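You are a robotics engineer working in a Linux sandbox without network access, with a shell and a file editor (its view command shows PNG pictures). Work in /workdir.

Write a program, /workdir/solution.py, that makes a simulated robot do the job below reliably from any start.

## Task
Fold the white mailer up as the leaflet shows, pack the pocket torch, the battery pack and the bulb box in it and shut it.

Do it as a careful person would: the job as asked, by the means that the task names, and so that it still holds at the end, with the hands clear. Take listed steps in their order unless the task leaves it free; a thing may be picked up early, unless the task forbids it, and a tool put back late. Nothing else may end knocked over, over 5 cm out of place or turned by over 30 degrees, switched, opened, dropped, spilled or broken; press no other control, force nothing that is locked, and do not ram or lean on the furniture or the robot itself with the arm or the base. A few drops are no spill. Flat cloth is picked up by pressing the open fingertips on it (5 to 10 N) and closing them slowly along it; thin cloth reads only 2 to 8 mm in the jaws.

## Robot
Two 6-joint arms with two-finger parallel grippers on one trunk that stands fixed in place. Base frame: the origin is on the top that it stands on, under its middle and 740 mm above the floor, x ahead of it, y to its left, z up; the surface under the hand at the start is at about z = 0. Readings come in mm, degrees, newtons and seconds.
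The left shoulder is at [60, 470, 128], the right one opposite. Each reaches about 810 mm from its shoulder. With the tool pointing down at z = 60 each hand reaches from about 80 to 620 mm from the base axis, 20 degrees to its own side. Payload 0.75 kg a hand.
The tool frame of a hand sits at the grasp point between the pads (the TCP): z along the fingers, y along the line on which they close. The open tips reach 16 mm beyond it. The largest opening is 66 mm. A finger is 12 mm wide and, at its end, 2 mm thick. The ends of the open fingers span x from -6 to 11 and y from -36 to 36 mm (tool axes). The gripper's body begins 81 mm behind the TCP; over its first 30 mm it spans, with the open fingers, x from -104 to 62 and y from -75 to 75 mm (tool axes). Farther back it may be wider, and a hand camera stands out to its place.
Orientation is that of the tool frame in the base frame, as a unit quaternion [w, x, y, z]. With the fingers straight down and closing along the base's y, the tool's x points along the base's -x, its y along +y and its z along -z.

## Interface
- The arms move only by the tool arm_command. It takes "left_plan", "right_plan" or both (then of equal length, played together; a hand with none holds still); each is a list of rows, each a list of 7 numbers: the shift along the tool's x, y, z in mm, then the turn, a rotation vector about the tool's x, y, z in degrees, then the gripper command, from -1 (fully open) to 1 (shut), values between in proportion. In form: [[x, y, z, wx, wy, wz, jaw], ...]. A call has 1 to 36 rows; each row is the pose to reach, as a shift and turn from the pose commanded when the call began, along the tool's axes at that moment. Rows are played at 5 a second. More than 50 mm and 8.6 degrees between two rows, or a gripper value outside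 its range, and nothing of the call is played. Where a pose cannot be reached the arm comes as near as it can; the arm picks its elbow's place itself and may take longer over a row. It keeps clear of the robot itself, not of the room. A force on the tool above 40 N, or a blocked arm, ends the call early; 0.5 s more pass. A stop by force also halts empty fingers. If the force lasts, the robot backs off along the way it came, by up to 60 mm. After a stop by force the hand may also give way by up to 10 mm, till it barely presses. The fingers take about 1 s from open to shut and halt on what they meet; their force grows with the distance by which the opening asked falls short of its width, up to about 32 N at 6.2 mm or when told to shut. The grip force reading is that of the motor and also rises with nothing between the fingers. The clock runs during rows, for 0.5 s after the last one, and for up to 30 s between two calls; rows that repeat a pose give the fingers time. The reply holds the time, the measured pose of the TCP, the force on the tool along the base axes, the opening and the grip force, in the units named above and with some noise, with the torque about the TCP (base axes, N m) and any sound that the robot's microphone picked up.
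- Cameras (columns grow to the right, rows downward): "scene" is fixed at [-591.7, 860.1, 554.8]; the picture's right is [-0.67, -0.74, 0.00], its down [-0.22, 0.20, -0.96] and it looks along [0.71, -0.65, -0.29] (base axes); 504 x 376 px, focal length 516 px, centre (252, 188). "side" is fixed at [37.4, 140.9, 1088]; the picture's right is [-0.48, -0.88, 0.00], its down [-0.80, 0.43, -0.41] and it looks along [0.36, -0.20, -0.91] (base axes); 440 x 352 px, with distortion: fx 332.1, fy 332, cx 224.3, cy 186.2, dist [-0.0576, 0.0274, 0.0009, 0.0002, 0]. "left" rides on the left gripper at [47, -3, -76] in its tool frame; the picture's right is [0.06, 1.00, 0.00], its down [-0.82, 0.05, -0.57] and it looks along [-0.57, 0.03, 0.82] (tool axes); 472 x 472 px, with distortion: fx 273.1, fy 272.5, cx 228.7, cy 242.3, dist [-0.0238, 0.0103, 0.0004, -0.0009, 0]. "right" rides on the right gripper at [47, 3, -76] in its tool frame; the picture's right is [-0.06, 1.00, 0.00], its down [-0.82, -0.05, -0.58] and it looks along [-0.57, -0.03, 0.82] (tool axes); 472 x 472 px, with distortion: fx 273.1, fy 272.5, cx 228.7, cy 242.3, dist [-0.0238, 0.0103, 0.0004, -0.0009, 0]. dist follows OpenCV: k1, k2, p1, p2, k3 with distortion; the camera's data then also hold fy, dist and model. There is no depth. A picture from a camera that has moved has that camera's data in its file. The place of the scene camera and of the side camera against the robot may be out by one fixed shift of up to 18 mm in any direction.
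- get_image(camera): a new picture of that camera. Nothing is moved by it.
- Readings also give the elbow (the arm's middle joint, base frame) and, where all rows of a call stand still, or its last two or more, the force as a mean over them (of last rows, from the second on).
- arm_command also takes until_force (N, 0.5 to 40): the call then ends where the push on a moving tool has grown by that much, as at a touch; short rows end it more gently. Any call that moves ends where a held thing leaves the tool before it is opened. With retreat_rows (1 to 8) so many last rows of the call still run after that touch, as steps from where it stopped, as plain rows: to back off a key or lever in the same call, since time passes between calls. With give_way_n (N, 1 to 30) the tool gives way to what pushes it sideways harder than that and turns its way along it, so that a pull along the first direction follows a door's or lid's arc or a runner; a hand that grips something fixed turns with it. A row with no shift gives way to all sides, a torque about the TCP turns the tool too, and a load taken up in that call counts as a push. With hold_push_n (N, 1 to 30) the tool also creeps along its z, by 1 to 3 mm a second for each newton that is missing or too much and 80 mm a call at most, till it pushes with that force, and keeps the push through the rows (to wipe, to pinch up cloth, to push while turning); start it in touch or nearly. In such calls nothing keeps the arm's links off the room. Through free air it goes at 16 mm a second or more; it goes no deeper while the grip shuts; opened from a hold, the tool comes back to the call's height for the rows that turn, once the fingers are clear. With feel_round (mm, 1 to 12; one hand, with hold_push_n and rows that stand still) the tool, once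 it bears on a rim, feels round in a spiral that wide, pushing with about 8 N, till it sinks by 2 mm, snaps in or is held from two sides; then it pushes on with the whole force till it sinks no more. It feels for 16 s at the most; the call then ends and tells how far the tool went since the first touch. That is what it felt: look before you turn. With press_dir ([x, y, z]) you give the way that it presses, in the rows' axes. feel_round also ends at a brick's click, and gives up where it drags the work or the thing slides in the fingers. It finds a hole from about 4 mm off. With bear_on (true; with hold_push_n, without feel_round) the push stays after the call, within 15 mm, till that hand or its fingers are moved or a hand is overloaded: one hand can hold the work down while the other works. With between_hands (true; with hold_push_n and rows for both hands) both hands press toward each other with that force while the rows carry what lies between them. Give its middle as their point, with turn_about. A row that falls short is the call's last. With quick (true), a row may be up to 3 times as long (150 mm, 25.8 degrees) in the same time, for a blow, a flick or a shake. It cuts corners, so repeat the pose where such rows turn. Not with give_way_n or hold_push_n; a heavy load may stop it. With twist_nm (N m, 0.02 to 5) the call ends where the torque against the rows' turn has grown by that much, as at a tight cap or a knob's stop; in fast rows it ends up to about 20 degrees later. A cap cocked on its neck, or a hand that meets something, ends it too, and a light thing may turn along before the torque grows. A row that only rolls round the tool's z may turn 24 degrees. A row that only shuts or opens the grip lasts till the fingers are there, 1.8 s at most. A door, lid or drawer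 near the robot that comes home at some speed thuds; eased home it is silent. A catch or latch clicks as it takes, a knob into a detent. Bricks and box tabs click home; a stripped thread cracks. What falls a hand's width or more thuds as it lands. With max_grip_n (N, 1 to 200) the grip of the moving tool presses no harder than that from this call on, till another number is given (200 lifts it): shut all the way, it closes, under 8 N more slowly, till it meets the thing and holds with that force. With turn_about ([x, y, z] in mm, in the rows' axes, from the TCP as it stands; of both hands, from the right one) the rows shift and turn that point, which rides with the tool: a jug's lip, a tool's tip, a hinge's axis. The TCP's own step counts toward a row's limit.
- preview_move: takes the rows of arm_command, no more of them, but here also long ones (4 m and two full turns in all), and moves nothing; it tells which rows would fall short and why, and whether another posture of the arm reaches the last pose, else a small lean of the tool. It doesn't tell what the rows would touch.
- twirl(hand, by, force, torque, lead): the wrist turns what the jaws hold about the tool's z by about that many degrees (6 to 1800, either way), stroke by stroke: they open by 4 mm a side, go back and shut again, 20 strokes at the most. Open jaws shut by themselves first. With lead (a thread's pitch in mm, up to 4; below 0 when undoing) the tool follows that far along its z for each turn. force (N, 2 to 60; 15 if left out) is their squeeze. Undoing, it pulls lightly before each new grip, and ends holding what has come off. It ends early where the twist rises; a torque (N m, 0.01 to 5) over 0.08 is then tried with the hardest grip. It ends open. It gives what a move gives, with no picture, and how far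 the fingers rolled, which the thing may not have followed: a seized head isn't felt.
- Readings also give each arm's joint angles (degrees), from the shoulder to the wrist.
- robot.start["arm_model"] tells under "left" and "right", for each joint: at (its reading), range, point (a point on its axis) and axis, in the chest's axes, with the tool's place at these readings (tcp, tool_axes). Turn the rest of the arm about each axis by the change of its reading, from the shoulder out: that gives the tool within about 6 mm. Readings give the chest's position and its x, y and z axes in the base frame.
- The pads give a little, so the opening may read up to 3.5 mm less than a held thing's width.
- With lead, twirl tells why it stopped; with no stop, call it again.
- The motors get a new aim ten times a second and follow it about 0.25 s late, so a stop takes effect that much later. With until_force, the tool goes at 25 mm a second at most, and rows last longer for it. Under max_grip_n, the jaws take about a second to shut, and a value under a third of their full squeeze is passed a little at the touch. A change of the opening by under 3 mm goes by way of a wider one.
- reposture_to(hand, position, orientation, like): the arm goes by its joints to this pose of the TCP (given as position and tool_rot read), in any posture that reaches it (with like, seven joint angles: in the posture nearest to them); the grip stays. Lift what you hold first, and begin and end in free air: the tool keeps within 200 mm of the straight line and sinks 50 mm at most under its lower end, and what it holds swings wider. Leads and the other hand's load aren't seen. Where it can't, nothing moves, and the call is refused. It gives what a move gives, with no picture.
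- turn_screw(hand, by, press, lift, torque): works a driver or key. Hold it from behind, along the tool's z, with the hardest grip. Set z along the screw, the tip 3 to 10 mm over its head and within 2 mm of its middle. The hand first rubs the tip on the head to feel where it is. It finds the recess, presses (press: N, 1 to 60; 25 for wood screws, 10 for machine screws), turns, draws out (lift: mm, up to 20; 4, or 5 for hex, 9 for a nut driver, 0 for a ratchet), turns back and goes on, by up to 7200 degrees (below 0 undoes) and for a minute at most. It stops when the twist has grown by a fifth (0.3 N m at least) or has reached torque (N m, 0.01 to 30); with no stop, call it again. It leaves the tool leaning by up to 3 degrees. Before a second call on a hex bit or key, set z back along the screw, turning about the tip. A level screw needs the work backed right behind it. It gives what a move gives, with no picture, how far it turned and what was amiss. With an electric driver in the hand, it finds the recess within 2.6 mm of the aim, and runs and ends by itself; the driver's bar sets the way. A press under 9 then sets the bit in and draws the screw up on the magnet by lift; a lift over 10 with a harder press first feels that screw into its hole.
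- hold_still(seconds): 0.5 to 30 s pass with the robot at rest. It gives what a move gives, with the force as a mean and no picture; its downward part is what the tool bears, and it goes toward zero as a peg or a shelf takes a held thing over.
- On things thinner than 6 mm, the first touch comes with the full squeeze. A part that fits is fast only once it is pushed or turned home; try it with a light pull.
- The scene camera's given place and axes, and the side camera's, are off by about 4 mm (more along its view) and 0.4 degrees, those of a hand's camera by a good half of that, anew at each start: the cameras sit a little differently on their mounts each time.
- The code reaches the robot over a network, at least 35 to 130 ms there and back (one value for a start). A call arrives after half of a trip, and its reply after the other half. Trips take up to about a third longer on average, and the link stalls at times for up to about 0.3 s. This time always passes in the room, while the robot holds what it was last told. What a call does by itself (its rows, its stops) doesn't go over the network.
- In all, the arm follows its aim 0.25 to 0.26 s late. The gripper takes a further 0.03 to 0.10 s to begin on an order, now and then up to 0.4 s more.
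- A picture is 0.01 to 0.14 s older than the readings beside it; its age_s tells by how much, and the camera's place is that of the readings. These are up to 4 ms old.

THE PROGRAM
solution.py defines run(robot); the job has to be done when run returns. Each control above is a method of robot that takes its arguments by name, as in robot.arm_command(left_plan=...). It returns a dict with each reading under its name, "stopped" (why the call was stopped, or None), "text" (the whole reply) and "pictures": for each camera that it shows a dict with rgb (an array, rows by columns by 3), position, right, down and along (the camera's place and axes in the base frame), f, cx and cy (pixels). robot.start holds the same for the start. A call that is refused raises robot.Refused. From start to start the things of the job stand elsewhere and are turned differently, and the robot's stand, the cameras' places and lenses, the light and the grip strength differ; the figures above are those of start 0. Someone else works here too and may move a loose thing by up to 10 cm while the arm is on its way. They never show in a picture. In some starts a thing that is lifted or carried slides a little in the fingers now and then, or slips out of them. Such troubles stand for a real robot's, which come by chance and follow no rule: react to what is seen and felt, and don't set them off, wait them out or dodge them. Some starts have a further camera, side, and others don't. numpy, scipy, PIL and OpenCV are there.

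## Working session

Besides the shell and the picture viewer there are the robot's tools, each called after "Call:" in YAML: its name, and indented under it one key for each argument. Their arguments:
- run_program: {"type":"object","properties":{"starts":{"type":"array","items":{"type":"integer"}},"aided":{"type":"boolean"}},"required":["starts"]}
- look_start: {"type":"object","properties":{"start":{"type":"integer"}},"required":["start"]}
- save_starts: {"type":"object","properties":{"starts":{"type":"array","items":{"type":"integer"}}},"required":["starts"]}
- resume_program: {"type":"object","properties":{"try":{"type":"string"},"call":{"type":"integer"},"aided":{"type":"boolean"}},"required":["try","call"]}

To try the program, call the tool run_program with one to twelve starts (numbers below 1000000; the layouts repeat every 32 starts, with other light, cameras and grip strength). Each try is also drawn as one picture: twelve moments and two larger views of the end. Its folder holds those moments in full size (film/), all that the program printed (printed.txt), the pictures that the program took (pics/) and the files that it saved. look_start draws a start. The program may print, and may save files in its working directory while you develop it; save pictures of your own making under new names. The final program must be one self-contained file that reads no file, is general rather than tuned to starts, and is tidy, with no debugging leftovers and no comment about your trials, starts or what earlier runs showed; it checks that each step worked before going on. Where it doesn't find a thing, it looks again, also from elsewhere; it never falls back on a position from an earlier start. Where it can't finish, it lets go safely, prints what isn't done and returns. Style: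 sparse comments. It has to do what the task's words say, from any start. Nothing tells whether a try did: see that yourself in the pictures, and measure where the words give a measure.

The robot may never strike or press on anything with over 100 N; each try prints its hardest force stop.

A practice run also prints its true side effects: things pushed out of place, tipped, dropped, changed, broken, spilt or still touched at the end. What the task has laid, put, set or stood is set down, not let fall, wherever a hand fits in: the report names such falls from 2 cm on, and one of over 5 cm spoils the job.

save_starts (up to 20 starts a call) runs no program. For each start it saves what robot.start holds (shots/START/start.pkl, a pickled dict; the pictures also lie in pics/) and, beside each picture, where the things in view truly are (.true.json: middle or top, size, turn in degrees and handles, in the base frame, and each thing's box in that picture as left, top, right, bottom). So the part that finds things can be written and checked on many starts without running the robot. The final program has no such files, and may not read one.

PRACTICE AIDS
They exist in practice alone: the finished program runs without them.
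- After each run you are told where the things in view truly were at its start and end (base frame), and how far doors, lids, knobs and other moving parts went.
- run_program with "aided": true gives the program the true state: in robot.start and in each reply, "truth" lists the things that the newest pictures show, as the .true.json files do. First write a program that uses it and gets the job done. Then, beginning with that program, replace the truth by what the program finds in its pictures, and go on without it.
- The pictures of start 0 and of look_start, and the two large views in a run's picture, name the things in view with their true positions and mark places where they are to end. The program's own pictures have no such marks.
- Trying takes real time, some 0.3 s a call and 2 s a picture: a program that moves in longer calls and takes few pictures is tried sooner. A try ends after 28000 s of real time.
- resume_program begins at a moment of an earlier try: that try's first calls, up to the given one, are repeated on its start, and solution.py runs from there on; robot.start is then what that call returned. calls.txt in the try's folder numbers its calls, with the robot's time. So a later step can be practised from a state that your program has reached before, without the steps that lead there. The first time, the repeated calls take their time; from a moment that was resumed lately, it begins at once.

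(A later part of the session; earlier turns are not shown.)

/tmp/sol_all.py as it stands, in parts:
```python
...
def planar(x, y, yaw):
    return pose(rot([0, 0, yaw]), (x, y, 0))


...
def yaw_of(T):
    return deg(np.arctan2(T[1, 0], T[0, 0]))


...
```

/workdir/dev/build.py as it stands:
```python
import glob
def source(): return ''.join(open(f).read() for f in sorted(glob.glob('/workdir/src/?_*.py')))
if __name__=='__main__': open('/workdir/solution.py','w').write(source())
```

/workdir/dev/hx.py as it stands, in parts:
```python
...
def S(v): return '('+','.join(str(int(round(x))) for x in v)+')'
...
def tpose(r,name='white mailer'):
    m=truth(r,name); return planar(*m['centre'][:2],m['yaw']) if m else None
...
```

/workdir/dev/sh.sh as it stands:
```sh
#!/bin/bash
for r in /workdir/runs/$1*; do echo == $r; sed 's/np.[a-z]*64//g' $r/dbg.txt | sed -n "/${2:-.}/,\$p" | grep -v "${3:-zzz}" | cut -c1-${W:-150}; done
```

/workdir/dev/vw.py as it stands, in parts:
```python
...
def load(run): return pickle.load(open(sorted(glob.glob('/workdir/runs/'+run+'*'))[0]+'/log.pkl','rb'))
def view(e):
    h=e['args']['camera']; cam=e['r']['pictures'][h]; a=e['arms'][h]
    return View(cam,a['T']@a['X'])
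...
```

```bash
cd /workdir; for r in 049 052_start1 052_start9; do W=150 dev/sh.sh $r 'STEP the right wall' 'work\|shut [0-9]\|turn\|rim\|rolled' | head -75; done
```

```text
== /workdir/runs/049_start0
492 STEP the right wall: M(3,3,0) r(-93,0,159) e(1,2,0) F(1,-5,-2) clock 748
495 look 213 0.94 0.00 back~81 inner-~10: M(3,5,0)
499 look 296 0.77 0.00 : M(3,0,0)
502 upright: back=86 M(3,0,0) r(-161,42,155) e(-1,1,0) F(1,1,-4)
505 look 200 0.92 0.00 back~86: M(3,5,0)
510 look 66 0.41 0.03 : M(3,5,0)
  519 !!  right hand out of reach, approached as far as the arm can: row 5 (row 5: the arm would meet the other arm; short by 0.0 mm and 4.0 degrees)
520 TROUBLE a move fell short: front=90 fe-=90 o-=2 M(2,6,0) t2 r(-84,-19,18) e(0,0,0) F(-6,6,5)
520 REFUSED it found no way there; nothing moved [ 62.4  46.2  51.9   3.6  66.6 -30.4] [ 62.4  46.2  51.9   3.6  66.6 -30.4]: M(2,6,0) t2 r(-84,-19,18
525 STEP the right wall: fe-=88 M(2,7,1) r(-92,-19,72) e(-1,1,0) F(0,1,-4) clock 812
532 look 272 0.72 0.01 : M(3,-2,0)
538 look 82 0.71 0.01 : M(5,4,0)
540 seized 2.5: back=84 M(3,6,1) l(23,-51,45) e(-2,1,1) F(6,3,0)
542 look 203 0.89 0.00 back~84 inner-~4: M(3,6,0)
546 look 79 0.87 0.00 : M(-3,5,1)
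549 upright: back=86 M(-3,4,1) r(-167,44,135) e(1,2,-2) F(0,1,-5)
552 look 207 0.68 0.01 back~86: M(3,5,0)
557 look 62 0.72 0.00 : M(4,7,1)
561 prised 61.8: fe-=86 i-=35 o-=-0 M(3,8,1) r(-183,-16,21) e(0,-1,3) F(-7,5,18)
564 look 74 0.77 0.00 inner-~14: i-=14 M(5,4,0)
568 look 77 0.57 0.01 : M(4,1,0)
  580 !!  heard: click, click
584 side done: M(4,1,0) r(-88,-19,103) e(-3,0,-2) F(-1,1,-4)
584 STEP the left wall: M(4,1,0) r(-88,-19,103) e(-3,0,-2) F(-1,1,-4) clock 922
592 look 254 0.60 0.02 : M(7,5,1)
597 look 44 0.35 0.00 : M(7,5,1)
599 seized 8.4: M(4,5,0) r(-83,-17,43) e(2,1,-1) F(0,-1,3)
601 look 212 0.84 0.00 back~85 inner+~-2: M(4,7,-1)
604 look 67 0.74 0.00 : M(2,5,0)
608 prised 61.6: i+=32 r+=3 M(2,5,0) l(183,-18,21) e(0,-3,3) F(9,2,12)
611 look 74 0.77 0.00 inner+~10: i+=12 r+=-1 M(3,4,0)
615 look 97 0.84 0.00 : M(2,5,0)
  624 !!  heard: click, click
627 side done: M(1,5,0) l(85,-21,102) e(0,-1,-3) F(0,1,-3)
627 STEP packing: M(1,5,0) l(85,-21,102) e(0,-1,-3) F(0,1,-3) clock 1002
634 look 109 0.45 0.04 : r-=86 M(6,8,1)
639 look 60 0.44 0.00 : M(6,8,1)
641 seized 8.4: i-=94 M(4,7,1) r(-83,-16,45) e(2,2,0) F(2,-3,0)
643 carried: M(1,9,1) r(-85,-17,46) e(0,1,1) F(-9,7,1)
649 look 160 0.62 0.00 lid~-10: M(3,6,0)
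653 item pocket torch: (495,132) err(-3,6,0)
658 gripped 15.7: M(3,6,0) l(110,-209,1) e(0,1,-2) F(-1,-1,3)
664 look 10 0.78 0.00 : M(3,6,0)
668 down 15.7: M(3,6,0) l(11,25,11) e(-1,0,1) F(-1,-1,2) poc(12,25,18,-1,34) bat(-528,-34,8,-117,0) bul(-448,-64,8,-83,0)
672 put: M(3,6,0) l(13,-16,91) e(1,-1,0) F(10,7,-2) poc(12,28,12,-1,60) bat(-528,-34,8,-117,0) bul(-448,-64,8,-83,0)
676 look 161 0.63 0.00 : M(4,9,0)
681 look 37 0.50 0.00 : M(4,9,1)
683 seized 8.5: M(3,9,0) r(-84,-17,45) e(1,1,0) F(-1,0,3)
685 carried: M(3,6,0) r(-84,-18,45) e(1,0,0) F(7,-5,0)
690 look 170 0.65 0.01 lid~-10: M(2,8,1)
694 item battery pack: (330,-512) err(-2,2,3)
699 gripped 51.4: M(2,8,1) r(-461,-45,2) e(1,0,-1) F(0,0,4)
705 look 30 0.77 0.16 : M(2,8,1)
707 down 51.4: M(2,8,1) r(22,-19,8) e(0,0,0) F(1,-1,2) poc(10,30,12,0,60) bat(22,-11,12,-177,3) bul(-378,-71,8,-81,0)
711 put: M(2,8,1) r(21,-26,95) e(-1,-1,-3) F(0,1,-3) poc(10,30,12,0,60) bat(23,-11,11,-177,0) bul(-378,-71,8,-81,0)
714 look 160 0.62 0.02 lid~-11: M(2,8,1)
716 item bulb box: (361,-432) err(2,-4,180)
721 gripped 24.7: M(2,8,1) r(-382,-72,2) e(0,1,-1) F(0,-1,3)
727 look 19 0.75 0.03 : M(2,8,1)
729 down 24.7: M(2,8,1) r(-37,-16,9) e(1,-1,1) F(1,-1,2) poc(10,30,12,0,60) bat(23,-11,11,-177,0) bul(-36,-10,14,-90,3)
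733 put: M(2,8,1) r(-41,-22,95) e(-2,-2,-2) F(-1,0,-3) poc(10,30,12,0,60) bat(23,-11,11,-177,0) bul(-36,-10,11,-90,0)
736 look 97 0.60 0.02 : M(3,9,0)
736 view packed pocket torch [11.2 23.9]: M(3,9,0)
736 view packed bulb box [-38.5 -14.1]: M(3,9,0)
737 TROUBLE not all of the items are seen in the mailer: M(3,9,0) r(-2,-8,190) e(-1,-2,1) F(-2,2,0)
741 STEP packing: M(3,9,0) r(-21,-44,229) e(-1,-2,0) F(-8,9,-4) clock 1153
761 look 129 0.62 0.03 lid~-8: M(5,7,2)
766 item battery pack: (312,-28) err(-3,-9,-1)
771 gripped 51.2: M(6,7,2) r(26,-20,4) e(1,1,1) F(0,-1,6)
776 look 27 0.63 0.16 : M(6,7,2)
780 down 51.2: M(6,7,2) r(22,-18,7) e(0,2,0) F(1,-1,2) poc(14,30,12,2,60) bat(23,-10,14,180,3) bul(-32,-11,11,-88,0)
784 put: M(6,7,2) r(20,-24,94) e(-2,0,-4) F(0,0,-4) poc(14,30,12,2,60) bat(23,-9,11,180,0) bul(-32,-11,11,-88,0)
787 look 76 0.46 0.03 : M(2,8,-1)
787 view packed pocket torch [10.4 22.5]: M(2,8,-1)
== /workdir/runs/052_start1
338 STEP the right wall: M(1,-2,0) r(-97,15,157) e(0,1,-1) F(0,1,0) clock 553
340 look 257 0.83 0.00 front~90 back~79: M(1,-1,0)
343 look 351 0.89 0.00 : M(3,-2,0)
346 upright: back=86 M(2,-2,0) r(-160,41,154) e(1,2,0) F(1,1,-4)
349 look 265 0.80 0.00 front~90 back~86: M(1,-1,0)
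353 look 65 0.76 0.00 : M(-1,2,0)
357 prised 61.3: i-=35 M(-1,1,0) r(-185,-15,21) e(-2,0,2) F(-7,6,16)
360 look 69 0.77 0.00 inner-~13: i-=14 M(-2,0,0)
366 look 107 0.80 0.00 : M(-2,0,0)
  375 !!  heard: click, click
378 side done: M(0,-3,0) r(-85,-21,106) e(0,-1,1) F(1,0,-3)
378 STEP the left wall: M(0,-3,0) r(-85,-21,106) e(0,-1,1) F(1,0,-3) clock 631
386 look 277 0.61 0.02 : M(1,-3,0)
390 look 39 0.33 0.00 : M(1,-3,0)
392 seized 8.8: M(-1,-2,0) r(-85,-20,45) e(0,-2,0) F(1,-1,3)
394 look 263 0.94 0.00 front~90 back~84: M(-1,-1,0)
399 look 60 0.73 0.00 : M(-2,-3,0)
403 prised 61.2: fe+=84 i+=32 r+=4 M(-2,-2,0) l(184,-15,20) e(1,0,1) F(12,6,11)
406 look 71 0.77 0.00 inner+~11: fe+=82 i+=12 r+=-0 M(-1,-2,0)
409 look 108 0.89 0.00 : M(-2,-2,0)
  422 !!  heard: click, click
425 side done: M(-1,-1,1) l(87,-21,103) e(2,-1,-2) F(0,0,-3)
425 STEP packing: M(-1,-1,1) l(87,-21,103) e(2,-1,-2) F(0,0,-3) clock 722
432 look 122 0.45 0.04 : M(-2,0,1)
435 look 110 0.48 0.01 : M(0,-22,1)
441 look 34 0.35 0.05 : M(0,-22,1)
443 seized 8.9: M(0,-22,1) r(-85,-18,45) e(0,-1,0) F(3,-4,2)
445 carried: M(-2,-22,0) r(-87,-18,45) e(-2,0,0) F(-8,6,0)
451 look 117 0.62 0.01 lid~1: M(-1,-2,0)
455 item pocket torch: (406,191) err(-3,-2,0)
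458 gripped 15.6: M(-1,-2,0) l(174,-95,1) e(2,1,-3) F(0,1,2)
464 look 27 0.87 0.00 : M(-1,-2,0)
467 down 15.6: M(-1,-2,0) l(12,25,9) e(0,0,-1) F(-7,-6,-1) poc(7,20,16,1,26) bat(-522,5,8,-63,0) bul(-489,-78,8,-50,0)
471 put: M(-1,-2,0) l(13,-16,93) e(1,-1,2) F(11,10,-3) poc(7,24,12,1,0) bat(-522,5,8,-63,0) bul(-489,-78,8,-50,0)
475 look 154 0.56 0.02 : M(1,0,0)
478 look 41 0.34 0.00 : M(1,0,0)
480 seized 8.8: M(0,0,0) r(-85,-16,44) e(0,2,0) F(0,-1,3)
482 carried: M(0,-2,0) r(-84,-19,44) e(1,0,0) F(6,-4,0)
487 look 187 0.68 0.01 lid~-12: M(0,0,0)
490 item battery pack: (307,-502) err(0,-1,5)
495 gripped 52.0: M(0,0,0) r(-452,-17,1) e(0,1,-2) F(0,-1,3)
501 look 25 0.64 0.18 : M(0,0,0)
503 down 51.7: M(0,0,0) r(22,-21,7) e(0,-1,0) F(1,-1,2) poc(8,27,12,1,0) bat(21,-21,15,-176,4) bul(-419,-102,8,-50,0)
507 put: M(1,0,0) r(21,-24,93) e(-1,0,-4) F(1,-1,-3) poc(9,26,12,1,0) bat(21,-21,11,-179,0) bul(-419,-102,8,-50,0)
510 look 183 0.66 0.03 lid~-13: M(1,0,0)
514 item bulb box: (391,-468) err(1,1,-179)
519 gripped 24.5: M(1,0,0) r(-417,-100,2) e(0,1,-2) F(0,0,2)
525 look 20 0.72 0.03 : M(1,0,0)
527 down 24.5: M(1,0,0) r(-39,-15,7) e(-1,1,-1) F(1,-1,2) poc(9,26,12,1,0) bat(21,-21,11,-179,0) bul(-39,-16,14,-90,3)
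531 put: M(-1,0,0) r(-39,-20,94) e(-1,0,-4) F(0,0,-3) poc(7,26,12,1,0) bat(20,-21,11,-179,0) bul(-41,-16,11,-90,0)
534 look 124 0.69 0.02 : M(1,1,0)
534 view packed pocket torch [10.3 30. ]: M(1,1,0)
534 view packed battery pack [ 21.5 -16.6]: M(1,1,0)
534 view packed bulb box [-40.9 -11.3]: M(1,1,0)
534 STEP the left wing: M(1,1,0) r(-1,-8,191) e(-1,-1,0) F(1,-1,0) clock 869
536 look 160 0.61 0.03 : M(0,0,1)
541 look 37 0.33 0.01 : M(0,0,1)
543 seized 8.6: M(-1,0,1) r(-85,-18,45) e(0,0,0) F(5,-6,-1)
545 carried: M(0,0,0) r(-85,-18,45) e(0,0,0) F(-7,6,0)
547 look 117 0.43 0.02 lid~-11 wing+~1: M(0,0,0)
549 look 175 0.58 0.01 lid~-8 wing+~0: M(-6,0,2)
556 look 49 0.71 0.06 : M(-3,-3,1)
557 wing over: w+=163 M(-2,-5,0) l(36,42,115) e(3,-3,-2) F(3,3,0)
561 wing done: back=90 w+=96 M(-2,-5,0) l(124,55,136) e(-1,-3,2) F(-3,-4,-2)
565 look 137 0.64 0.03 lid~1 wing+~96: M(-1,2,0)
565 STEP the tuck flap: M(-1,2,0) l(53,-52,165) e(2,-4,-1) F(4,3,-1) clock 925
572 look 123 0.77 0.01 : M(-1,0,0)
578 look 60 0.60 0.00 : M(-1,-2,0)
580 seized 8.9: M(-2,-2,0) l(85,-19,45) e(0,-1,0) F(-6,-7,0)
582 carried: M(-1,-3,1) l(86,-20,45) e(1,-2,0) F(-7,-7,0)
584 look 124 0.61 0.03 lid~1 tuck~16: M(1,-1,1)
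591 look 170 0.67 0.02 : M(2,-3,0)
596 tuck over 2.0: lid=-8 tuck=98 M(0,1,-1) t1 r(-1,61,165) e(-2,-9,3) F(2,-3,3)
599 tuck done: lid=1 tuck=56 M(2,-3,0) t1 r(-56,-22,203) e(-1,-2,0) F(-5,8,-2)
== /workdir/runs/052_start9
308 STEP the right wall: M(-1,1,-1) r(-95,18,146) e(1,-1,-1) F(0,1,-1) clock 511
311 look 180 0.79 0.01 front~89 back~79: M(-1,0,-1)
314 look 257 0.88 0.01 : M(0,1,-1)
317 upright: back=86 lid=2 M(0,1,0) r(-167,39,136) e(0,-1,-1) F(1,-1,-5)
321 look 189 0.83 0.00 front~91 back~85: M(-2,1,0)
325 look 65 0.74 0.00 : M(-2,2,0)
329 prised 62.0: fe-=86 i-=35 r-=2 M(-3,2,0) r(-185,-15,21) e(-2,0,3) F(-8,6,16)
332 look 85 0.77 0.00 inner-~14: fe-=88 i-=14 r-=-0 M(-3,1,0)
336 look 123 0.77 0.00 : M(-2,1,0)
  345 !!  heard: click, click
348 side done: M(0,0,-1) r(-86,-21,104) e(0,-1,-1) F(0,-1,-3)
348 STEP the left wall: M(0,0,-1) r(-86,-21,104) e(0,-1,-1) F(0,-1,-3) clock 587
356 look 267 0.66 0.03 : M(0,1,-1)
359 look 58 0.54 0.00 : M(-2,2,-1)
361 seized 8.5: M(-1,3,0) r(-84,-17,43) e(1,1,-1) F(0,0,2)
363 look 277 0.92 0.00 front~90 back~84: M(0,2,0)
368 look 63 0.76 0.00 : M(-1,3,0)
372 prised 59.7: i+=34 r+=3 M(-1,3,0) l(184,-16,22) e(1,-1,3) F(12,5,12)
375 look 76 0.77 0.00 inner+~12: i+=13 r+=-1 M(0,3,0)
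378 look 115 0.81 0.00 : M(1,2,0)
  387 !!  heard: click, click
390 side done: M(-1,1,-1) l(86,-19,99) e(0,1,-6) F(-1,1,-4)
390 STEP packing: M(-1,1,-1) l(86,-19,99) e(0,1,-6) F(-1,1,-4) clock 665
397 look 118 0.51 0.05 : M(-2,2,0)
402 look 59 0.72 0.00 : M(-2,2,-1)
404 seized 8.5: M(-1,2,0) r(-85,-17,45) e(0,1,1) F(-1,0,2)
406 carried: M(0,3,0) r(-83,-16,47) e(2,2,3) F(-7,5,-1)
412 look 185 0.64 0.00 lid~-1: M(-1,1,0)
417 item pocket torch: (406,192) err(-3,-1,-1)
422 gripped 15.9: M(-1,1,0) l(174,-119,1) e(3,-1,-3) F(1,1,3)
428 look 46 0.94 0.00 : M(-1,2,0)
432 down 15.9: M(-1,2,0) l(11,24,11) e(-1,0,2) F(-1,-1,2) poc(13,22,19,180,26) bat(-511,-62,8,87,0) bul(-417,-135,8,2,0)
436 put: M(-1,2,0) l(12,-15,92) e(0,-1,1) F(9,8,-1) poc(13,27,12,180,0) bat(-511,-62,8,87,0) bul(-417,-135,8,2,0)
440 look 137 0.56 0.02 : M(-2,1,-1)
445 look 56 0.67 0.00 : M(-2,1,0)
447 seized 8.8: M(-1,1,0) r(-85,-16,44) e(0,2,0) F(-1,0,3)
449 carried: M(-1,-1,0) r(-84,-19,44) e(1,-1,-1) F(6,-5,-1)
454 look 148 0.61 0.02 lid~-12: M(-2,2,0)
456 item battery pack: (357,-487) err(3,3,-5)
461 gripped 52.3: M(-2,2,0) r(-439,-62,3) e(-1,1,-1) F(1,0,3)
467 look 27 0.59 0.15 : M(-2,2,0)
469 down 51.9: M(-2,2,0) r(21,-19,7) e(-1,1,0) F(-1,0,3) poc(11,26,12,179,0) bat(19,-21,12,-5,3) bul(-347,-132,8,2,0)
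473 put: M(-2,2,0) r(22,-24,93) e(0,0,-4) F(1,-1,-3) poc(11,26,12,179,0) bat(19,-21,11,-5,0) bul(-347,-132,8,2,0)
476 look 135 0.56 0.03 lid~-12: M(-2,2,0)
479 item bulb box: (430,-395) err(-1,5,-2)
484 gripped 24.6: M(-2,2,0) r(-345,-133,1) e(2,2,-2) F(-1,0,2)
490 look 46 0.80 0.03 : M(-2,2,0)
492 down 24.6: M(-2,2,0) r(-37,-15,8) e(1,1,1) F(1,0,2) poc(11,26,12,179,0) bat(19,-21,11,-5,0) bul(-39,-14,15,90,3)
496 put: M(-2,2,0) r(-39,-21,95) e(-1,-1,-2) F(0,0,-3) poc(11,26,12,179,0) bat(19,-21,11,-5,0) bul(-39,-14,11,91,0)
499 look 74 0.44 0.02 : M(-2,2,0)
501 look 147 0.62 0.05 : M(-1,8,0)
501 view packed pocket torch [32.4 31.9]: M(-1,8,0)
501 view packed battery pack [ 22.1 -15. ]: M(-1,8,0)
501 view packed bulb box [-37.8  -8.6]: M(-1,8,0)
502 TROUBLE not all of the items are seen in the mailer: M(-1,8,0) r(-6,34,259) e(2,2,-1) F(0,-1,-3)
505 STEP packing: M(-1,8,0) r(-7,33,260) e(1,2,0) F(1,0,-2) clock 810
512 look 203 0.71 0.02 lid~-10: M(-1,2,1)
517 STEP packing: M(-1,2,1) r(-170,-22,208) e(0,0,-1) F(-1,6,-2) clock 824
519 look 209 0.71 0.01 lid~-10: M(0,2,1)
523 STEP packing: M(0,2,1) r(-169,-19,209) e(-1,-1,0) F(-1,6,-1) clock 829
525 look 218 0.74 0.01 lid~-10: M(0,2,1)
529 STEP packing: M(0,2,1) r(-169,-18,209) e(-1,0,0) F(-1,5,-1) clock 834
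531 look 165 0.67 0.04 lid~-11: M(1,2,0)
536 item pocket torch: (264,-32) err(6,1,-1)
```

```bash
cd /workdir; cat dev/vw.py dev/mk6.py; cat dev/sol.py
```

```text
from hx import *
def load(run): return pickle.load(open(sorted(glob.glob('/workdir/runs/'+run+'*'))[0]+'/log.pkl','rb'))
def view(e):
    h=e['args']['camera']; cam=e['r']['pictures'][h]; a=e['arms'][h]
    return View(cam,a['T']@a['X'])
def wrist(L): return [e for e in L if e['name']=='get_image' and e['args']['camera'] in('left','right')]
def marks(v,f,z=2):
    i,kind,n,target,clear=v.edges(f.camera,f.angles,3); uv=project(v.cam,apply(inv(f.camera),folded(f.angles,EDGE_PANEL[i],EDGE_AT[i])))
    ok=clear&(np.abs((uv*n).sum(1)-target)<1.6); im=cv2.resize(v.cam['rgb'],None,fx=z,fy=z)
    for p,k,o in zip(uv,kind,ok):
        if o or k: cv2.circle(im,tuple(int(x) for x in (p+.5)*z),1,[(0,0,255),(0,200,0),(0,255,255)][k] if o else [0,(255,0,0),(255,0,255)][k],-1)
    return im[::-1,::-1].copy(),[(int((ok&(kind==k)).sum()),int((kind==k).sum())) for k in range(3)]
def show(ims,nc=2,w=None):
    if w: ims=[cv2.resize(i,(w,w),interpolation=cv2.INTER_AREA) for i in ims]
    while len(ims)%nc: ims.append(ims[0]*0)
    cv2.imwrite('/workdir/pics/a.png',np.vstack([np.hstack(ims[i:i+nc]) for i in range(0,len(ims),nc)])[...,::-1])
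import sys; sys.path.insert(0,'/workdir/dev')
from vw import *
L=load(sys.argv[1]); ims=[]
for e in wrist(L):
    if str(e['n']) in sys.argv[2].split(','):
        v=view(e); nx=L[L.index(e)+1] if False else [x for x in L if x['n']==e['n']+1][0]
        f=Fit(v,nx['M'],nx['ang']); im,c=marks(v,f); cv2.putText(im,str(e['n']),(4,30),0,1,(255,0,0),2); ims.append(im); print(e['n'],c,f.matched,round(f.share,2),round(f.bare,2))
show(ims,int(sys.argv[3]),int(sys.argv[4]))
from build import source
open('/tmp/sol_all.py','w').write(source()); exec(compile(source(),'/tmp/sol_all.py','exec'))
```

```bash
cd /workdir/dev; cat > tb.py <<'EOF'
from vw import *
import sys
for run in sys.argv[1:]:
    L=load(run); prev=None
    for k,e in enumerate(L):
        if e['name']=='get_image' and e['args']['camera'] in('left','right') and e['ang'].get('outer-',0)>80:
            P=tpose(e['r']); ta=e['ta']
            if P is None or e['n']>760: continue
            v=view(e); o=f"{e['n']} {e['args']['camera'][0]} true f{ta['front']:.0f} b{ta['back']:.0f} l{ta['lid']:.0f} t{ta['tuck']:.0f} "
            ang=dict(e['ang']); 
            good=dict(ang,back=85,lid=ta['lid'] if ta['lid']>10 else 0)
            for a,free in ((ang,{}),(good,{}),(good,{'back':3,'lid':3,'front':2})):
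                f=Fit(v,P@planar(2,-3,1),a,free); d=inv(f.M)@P
                o+=f"| {f.matched:3d} {f.share:.2f} {S([*d[:2,3],yaw_of(d)]):10} b{f.angles['back']:.0f} l{f.angles.get('lid',0):.0f} f{f.angles['front']:.0f} "
            print(o)
EOF
python3 tb.py 052_start1 049
```

```text
386 r true f90 b84 l0 t14 | 292 0.62 (1,-1,0)   b90 l2 f90 | 292 0.67 (1,-2,0)   b85 l0 f90 | 308 0.73 (0,-1,0)   b84 l-0 f91 
390 r true f90 b84 l0 t14 |  41 0.35 (-1,-1,0)  b90 l2 f90 |  41 0.35 (-1,-1,0)  b85 l0 f90 |  41 0.35 (-1,-1,0)  b85 l0 f90 
394 l true f90 b84 l0 t14 | 235 0.81 (-3,-2,0)  b90 l2 f90 | 262 0.94 (-3,-2,0)  b85 l0 f90 | 262 0.94 (-3,-2,0)  b85 l-0 f90 
399 l true f90 b84 l0 t14 |  61 0.73 (-2,-3,0)  b84 l2 f90 |  61 0.73 (-2,-3,0)  b85 l0 f90 |  61 0.73 (-2,-3,0)  b85 l0 f90 
406 l true f90 b84 l0 t14 |  52 0.39 (-3,-1,1)  b84 l2 f90 |  52 0.39 (-3,-1,1)  b85 l0 f90 |  52 0.39 (-3,-1,1)  b85 l0 f90 
409 l true f90 b84 l0 t14 | 107 0.89 (-2,-3,0)  b84 l2 f90 | 107 0.89 (-2,-3,0)  b85 l0 f90 | 107 0.89 (-2,-4,0)  b85 l0 f90 
432 r true f87 b84 l0 t14 | 121 0.43 (-1,1,1)   b90 l2 f90 | 132 0.52 (0,0,2)    b85 l0 f90 | 220 0.76 (0,-1,1)   b83 l1 f88 
435 r true f87 b84 l0 t14 |  71 0.35 (-1,1,1)   b90 l2 f90 | 162 0.58 (-1,-6,1)  b85 l0 f90 | 211 0.79 (-1,-3,1)  b83 l2 f87 
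441 r true f87 b84 l0 t14 |  40 0.44 (0,0,-1)   b90 l2 f90 |  41 0.48 (0,0,-1)   b85 l0 f90 |  41 0.47 (0,0,-1)   b85 l0 f90 
451 l true f87 b84 l0 t14 | 121 0.64 (-2,-2,0)  b90 l2 f90 | 137 0.73 (-2,-2,0)  b85 l0 f90 | 177 0.77 (-2,-2,0)  b84 l-0 f87 
455 l true f87 b84 l0 t14 |   0 0.00 (-2,3,-1)  b90 l1 f90 |   0 0.00 (-2,3,-1)  b85 l0 f90 |   0 0.00 (-2,3,-1)  b85 l0 f90 
464 l true f87 b84 l0 t14 |  25 0.77 (0,1,-1)   b90 l1 f90 |  25 0.77 (0,1,-1)   b85 l0 f90 |  34 1.00 (-1,0,0)   b85 l0 f89 
475 r true f87 b84 l0 t14 | 156 0.56 (0,1,0)    b90 l1 f90 | 153 0.57 (2,1,0)    b85 l0 f90 | 185 0.70 (0,0,0)    b82 l1 f89 
478 r true f87 b84 l0 t14 |  40 0.33 (-1,1,0)   b90 l1 f90 |  40 0.33 (-1,1,0)   b85 l0 f90 |  40 0.33 (-1,1,0)   b85 l0 f90 
487 r true f87 b84 l0 t14 | 142 0.52 (0,1,0)    b90 l1 f90 | 150 0.61 (1,0,1)    b85 l0 f90 | 220 0.80 (0,0,0)    b82 l2 f90 
490 r true f87 b84 l0 t14 |  37 0.73 (-2,2,0)   b90 l-12 f90 |  38 0.75 (-2,3,0)   b85 l0 f90 |  38 0.75 (-2,3,0)   b87 l0 f90 
501 r true f87 b84 l0 t14 |  27 0.68 (-2,-3,0)  b90 l-12 f90 |  27 0.68 (-2,-3,0)  b85 l0 f90 |  27 0.68 (-2,-2,0)  b85 l0 f90 
510 r true f87 b84 l0 t14 | 183 0.68 (1,0,1)    b90 l-12 f90 | 152 0.58 (1,0,0)    b85 l0 f90 | 226 0.82 (1,0,0)    b82 l2 f89 
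514 r true f87 b84 l0 t14 |   0 0.00 (-2,3,-1)  b90 l-13 f90 |   0 0.00 (-2,3,-1)  b85 l0 f90 |   0 0.00 (-2,3,-1)  b85 l0 f90 
525 r true f87 b84 l0 t14 |  18 0.67 (-1,6,0)   b90 l-13 f90 |  19 0.65 (-1,2,0)   b85 l0 f90 |  19 0.65 (-1,2,0)   b85 l0 f90 
534 r true f87 b84 l0 t14 | 119 0.65 (0,1,0)    b90 l-13 f90 |  99 0.56 (-1,1,-1)  b85 l0 f90 | 137 0.76 (0,3,0)    b82 l1 f90 
536 r true f87 b84 l0 t14 | 163 0.61 (0,1,1)    b90 l-13 f90 | 121 0.52 (0,1,1)    b85 l0 f90 | 205 0.80 (0,1,1)    b82 l1 f89 
541 r true f87 b84 l0 t14 |  37 0.35 (-2,2,1)   b90 l-13 f90 |  37 0.35 (-2,2,1)   b85 l0 f90 |  68 0.63 (-2,0,1)   b85 l0 f88 
547 l true f87 b84 l0 t14 | 148 0.59 (-3,1,0)   b90 l-13 f90 | 152 0.61 (-5,1,1)   b85 l0 f90 | 134 0.53 (-4,0,0)   b83 l1 f89 
549 l true f87 b84 l0 t14 | 130 0.44 (-3,2,0)   b90 l-13 f90 | 205 0.75 (-5,-2,0)  b85 l0 f90 | 255 0.91 (-4,0,0)   b84 l1 f88 
556 l true f87 b84 l0 t14 |  49 0.54 (-3,-6,-1) b90 l-8 f90 |  61 0.75 (-1,-4,0)  b85 l0 f90 |  63 0.74 (0,-3,0)   b84 l-1 f89 
565 l true f87 b90 l1 t14 | 115 0.54 (-2,2,0)   b90 l-8 f90 | 111 0.52 (-2,2,0)   b85 l0 f90 | 136 0.65 (-1,2,0)   b89 l2 f90 
572 l true f87 b90 l1 t14 | 124 0.75 (-2,0,0)   b90 l1 f90 | 116 0.63 (-2,0,0)   b85 l0 f90 | 143 0.67 (-2,0,0)   b88 l1 f88 
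578 l true f87 b90 l1 t14 |  59 0.41 (-2,1,1)   b90 l1 f90 |  53 0.35 (-2,1,1)   b85 l0 f90 |  67 0.57 (-2,-2,0)  b86 l0 f86 
584 r true f87 b90 l1 t14 | 104 0.54 (0,-1,0)   b90 l1 f90 |  84 0.42 (1,1,1)    b85 l0 f90 | 114 0.52 (1,1,1)    b88 l3 f89 
591 r true f87 b90 l1 t14 | 157 0.64 (0,-2,0)   b90 l1 f90 |  61 0.33 (1,3,-2)   b85 l0 f90 | 189 0.74 (0,3,0)    b88 l2 f91 
603 r true f87 b89 l1 t56 | 126 0.73 (-1,-2,1)  b90 l1 f90 | 125 0.64 (0,-2,0)   b85 l0 f90 | 145 0.75 (-1,-2,1)  b88 l1 f88 
605 r true f87 b89 l1 t56 | 125 0.74 (-1,-3,1)  b90 l-1 f90 | 117 0.60 (0,-2,0)   b85 l0 f90 | 144 0.76 (-1,-3,1)  b89 l1 f88 
613 r true f87 b89 l1 t56 |  64 0.80 (0,-4,0)   b90 l-1 f90 |  62 0.75 (1,-2,-1)  b85 l0 f90 |  67 0.82 (-1,-3,-1) b88 l0 f88 
623 r true f87 b91 l4 t56 |  51 0.57 (-1,0,1)   b90 l-1 f90 |  52 0.57 (-1,0,1)   b85 l0 f90 |  54 0.59 (-1,0,1)   b84 l1 f90 
633 l true f87 b91 l1 t56 | 140 0.69 (-3,0,0)   b90 l6 f90 | 129 0.64 (-3,1,1)   b85 l0 f90 | 162 0.66 (-3,0,1)   b85 l-0 f88 
639 l true f87 b91 l1 t56 |  40 0.36 (-3,2,1)   b90 l6 f90 |  40 0.37 (-3,2,1)   b85 l0 f90 |  51 0.49 (-3,0,0)   b85 l0 f87 
643 r true f87 b91 l1 t56 |  88 0.74 (-1,-2,1)  b90 l6 f90 |  76 0.52 (1,-1,-1)  b85 l0 f90 |  95 0.65 (0,-2,-1)  b88 l-1 f88 
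651 r true f87 b91 l1 t56 |  71 0.76 (-1,-2,-1) b90 l2 f90 |  63 0.66 (0,1,-3)   b85 l0 f90 |  69 0.75 (0,-1,-1)  b88 l1 f89 
661 r true f87 b91 l-1 t56 | 118 0.68 (-3,0,0)   b90 l2 f90 |  95 0.58 (-2,0,0)   b85 l0 f90 | 127 0.66 (-3,0,0)   b89 l1 f88 
667 r true f87 b91 l-1 t56 | 129 0.69 (-2,0,1)   b90 l0 f90 | 125 0.69 (-2,1,1)   b85 l0 f90 | 154 0.72 (-2,0,1)   b86 l-0 f87 
672 r true f87 b91 l-1 t56 |  77 0.65 (-1,-1,-1) b90 l-1 f90 |  39 0.38 (1,6,-7)   b85 l0 f90 |  90 0.77 (-3,-4,0)  b90 l4 f90 
697 r true f87 b91 l91 t88 | 141 0.50 (5,0,1)    b90 l90 f90 | 115 0.47 (-1,1,0)   b85 l91 f90 | 166 0.60 (-1,3,0)   b87 l89 f92 
592 r true f90 b84 l0 t17 | 246 0.60 (2,5,0)    b90 l1 f90 | 292 0.76 (2,5,0)    b85 l0 f90 | 301 0.77 (2,5,0)    b84 l1 f91 
597 r true f90 b84 l0 t17 |  50 0.41 (4,5,0)    b90 l1 f90 |  52 0.44 (4,5,0)    b85 l0 f90 |  51 0.42 (4,6,0)    b85 l0 f90 
601 l true f90 b84 l0 t17 | 155 0.58 (3,6,-1)   b90 l1 f90 | 221 0.85 (4,6,-1)   b85 l0 f90 | 224 0.87 (4,6,-1)   b85 l-0 f89 
604 l true f90 b84 l0 t17 |  67 0.74 (1,4,0)    b85 l1 f90 |  67 0.74 (1,4,0)    b85 l0 f90 |  67 0.74 (1,4,0)    b85 l0 f90 
611 l true f90 b84 l0 t17 |  48 0.48 (2,5,0)    b85 l1 f90 |  48 0.48 (2,5,0)    b85 l0 f90 |  48 0.48 (2,5,0)    b85 l0 f90 
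615 l true f90 b84 l0 t17 |  97 0.85 (2,5,0)    b85 l1 f90 |  97 0.85 (2,5,0)    b85 l0 f90 |  97 0.85 (2,5,0)    b85 l0 f90 
634 r true f88 b84 l0 t17 | 113 0.44 (2,8,1)    b90 l1 f90 | 153 0.60 (3,7,1)    b85 l0 f90 | 192 0.76 (2,8,0)    b82 l2 f91 
639 r true f88 b84 l0 t17 |  59 0.43 (4,7,0)    b90 l1 f90 |  60 0.44 (4,7,0)    b85 l0 f90 |  53 0.35 (4,6,0)    b85 l0 f89 
649 l true f88 b84 l0 t17 | 124 0.45 (1,7,0)    b90 l1 f90 | 182 0.72 (1,6,0)    b85 l0 f90 | 180 0.71 (2,5,0)    b85 l0 f89 
653 l true f88 b84 l0 t17 |   0 0.00 (-2,3,-1)  b90 l-10 f90 |   0 0.00 (-2,3,-1)  b85 l0 f90 |   0 0.00 (-2,3,-1)  b85 l0 f90 
664 l true f88 b84 l0 t17 |  12 1.00 (2,7,1)    b90 l-10 f90 |  12 1.00 (2,7,1)    b85 l0 f90 |  12 1.00 (2,7,1)    b85 l0 f90 
676 r true f88 b84 l0 t17 | 163 0.62 (3,9,0)    b90 l-10 f90 | 174 0.70 (4,9,0)    b85 l0 f90 | 174 0.70 (4,9,0)    b84 l0 f90 
681 r true f88 b84 l0 t17 |  39 0.41 (4,9,1)    b90 l-10 f90 |  39 0.40 (4,9,1)    b85 l0 f90 |  39 0.42 (4,8,1)    b85 l0 f89 
690 r true f88 b84 l0 t17 | 173 0.64 (2,8,1)    b90 l-10 f90 | 189 0.71 (2,7,1)    b85 l0 f90 | 206 0.82 (2,7,1)    b84 l1 f90 
694 r true f88 b84 l0 t17 |  41 0.93 (5,3,1)    b90 l-10 f90 |  41 0.93 (5,3,1)    b85 l0 f90 |  41 0.91 (5,3,2)    b85 l0 f91 
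705 r true f88 b84 l0 t17 |  29 0.74 (2,6,1)    b90 l-10 f90 |  29 0.74 (2,6,1)    b85 l0 f90 |  29 0.74 (2,6,1)    b85 l0 f90 
714 r true f88 b84 l0 t17 | 159 0.61 (2,8,1)    b90 l-10 f90 | 177 0.71 (2,7,1)    b85 l0 f90 | 192 0.80 (2,7,1)    b84 l1 f89 
716 r true f88 b84 l0 t17 |   0 0.00 (-2,3,-1)  b90 l-11 f90 |   0 0.00 (-2,3,-1)  b85 l0 f90 |   0 0.00 (-2,3,-1)  b85 l0 f90 
727 r true f88 b84 l0 t17 |  20 0.68 (3,8,0)    b90 l-11 f90 |  20 0.68 (3,8,0)    b85 l0 f90 |  20 0.68 (3,7,0)    b85 l0 f90 
736 r true f88 b84 l0 t17 | 102 0.59 (2,8,0)    b90 l-11 f90 | 111 0.64 (2,8,0)    b85 l0 f90 | 134 0.74 (2,11,0)   b82 l2 f92 
743 r true f88 b84 l0 t17 | 135 0.75 (6,6,2)    b90 l-11 f90 | 146 0.82 (6,6,2)    b85 l0 f90 | 143 0.92 (6,5,1)    b85 l0 f89 
745 r true f88 b84 l0 t17 | 200 0.66 (2,8,1)    b90 l-11 f90 | 243 0.81 (3,7,1)    b85 l0 f90 | 250 0.82 (3,7,1)    b84 l2 f90 
748 r true f88 b84 l0 t17 | 110 0.96 (6,0,1)    b90 l-11 f90 | 112 0.95 (6,1,1)    b85 l0 f90 | 116 0.97 (6,1,1)    b87 l1 f89 
751 r true f88 b84 l0 t17 |  33 0.92 (7,3,0)    b90 l-11 f90 |  33 0.92 (7,3,0)    b85 l0 f90 |  33 0.92 (7,3,0)    b85 l0 f90 
753 r true f88 b84 l0 t17 | 152 0.57 (3,8,1)    b90 l-11 f90 | 163 0.55 (3,5,0)    b85 l0 f90 | 212 0.66 (3,5,0)    b82 l5 f87 
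756 l true f88 b84 l0 t17 | 168 0.71 (1,7,0)    b90 l-11 f90 | 232 0.84 (0,6,-1)   b85 l0 f90 | 235 0.90 (1,6,0)    b84 l1 f88 
758 l true f88 b84 l0 t17 | 124 0.56 (1,4,0)    b90 l-11 f90 | 178 0.75 (0,6,0)    b85 l0 f90 | 207 0.89 (1,5,0)    b85 l1 f87 
```

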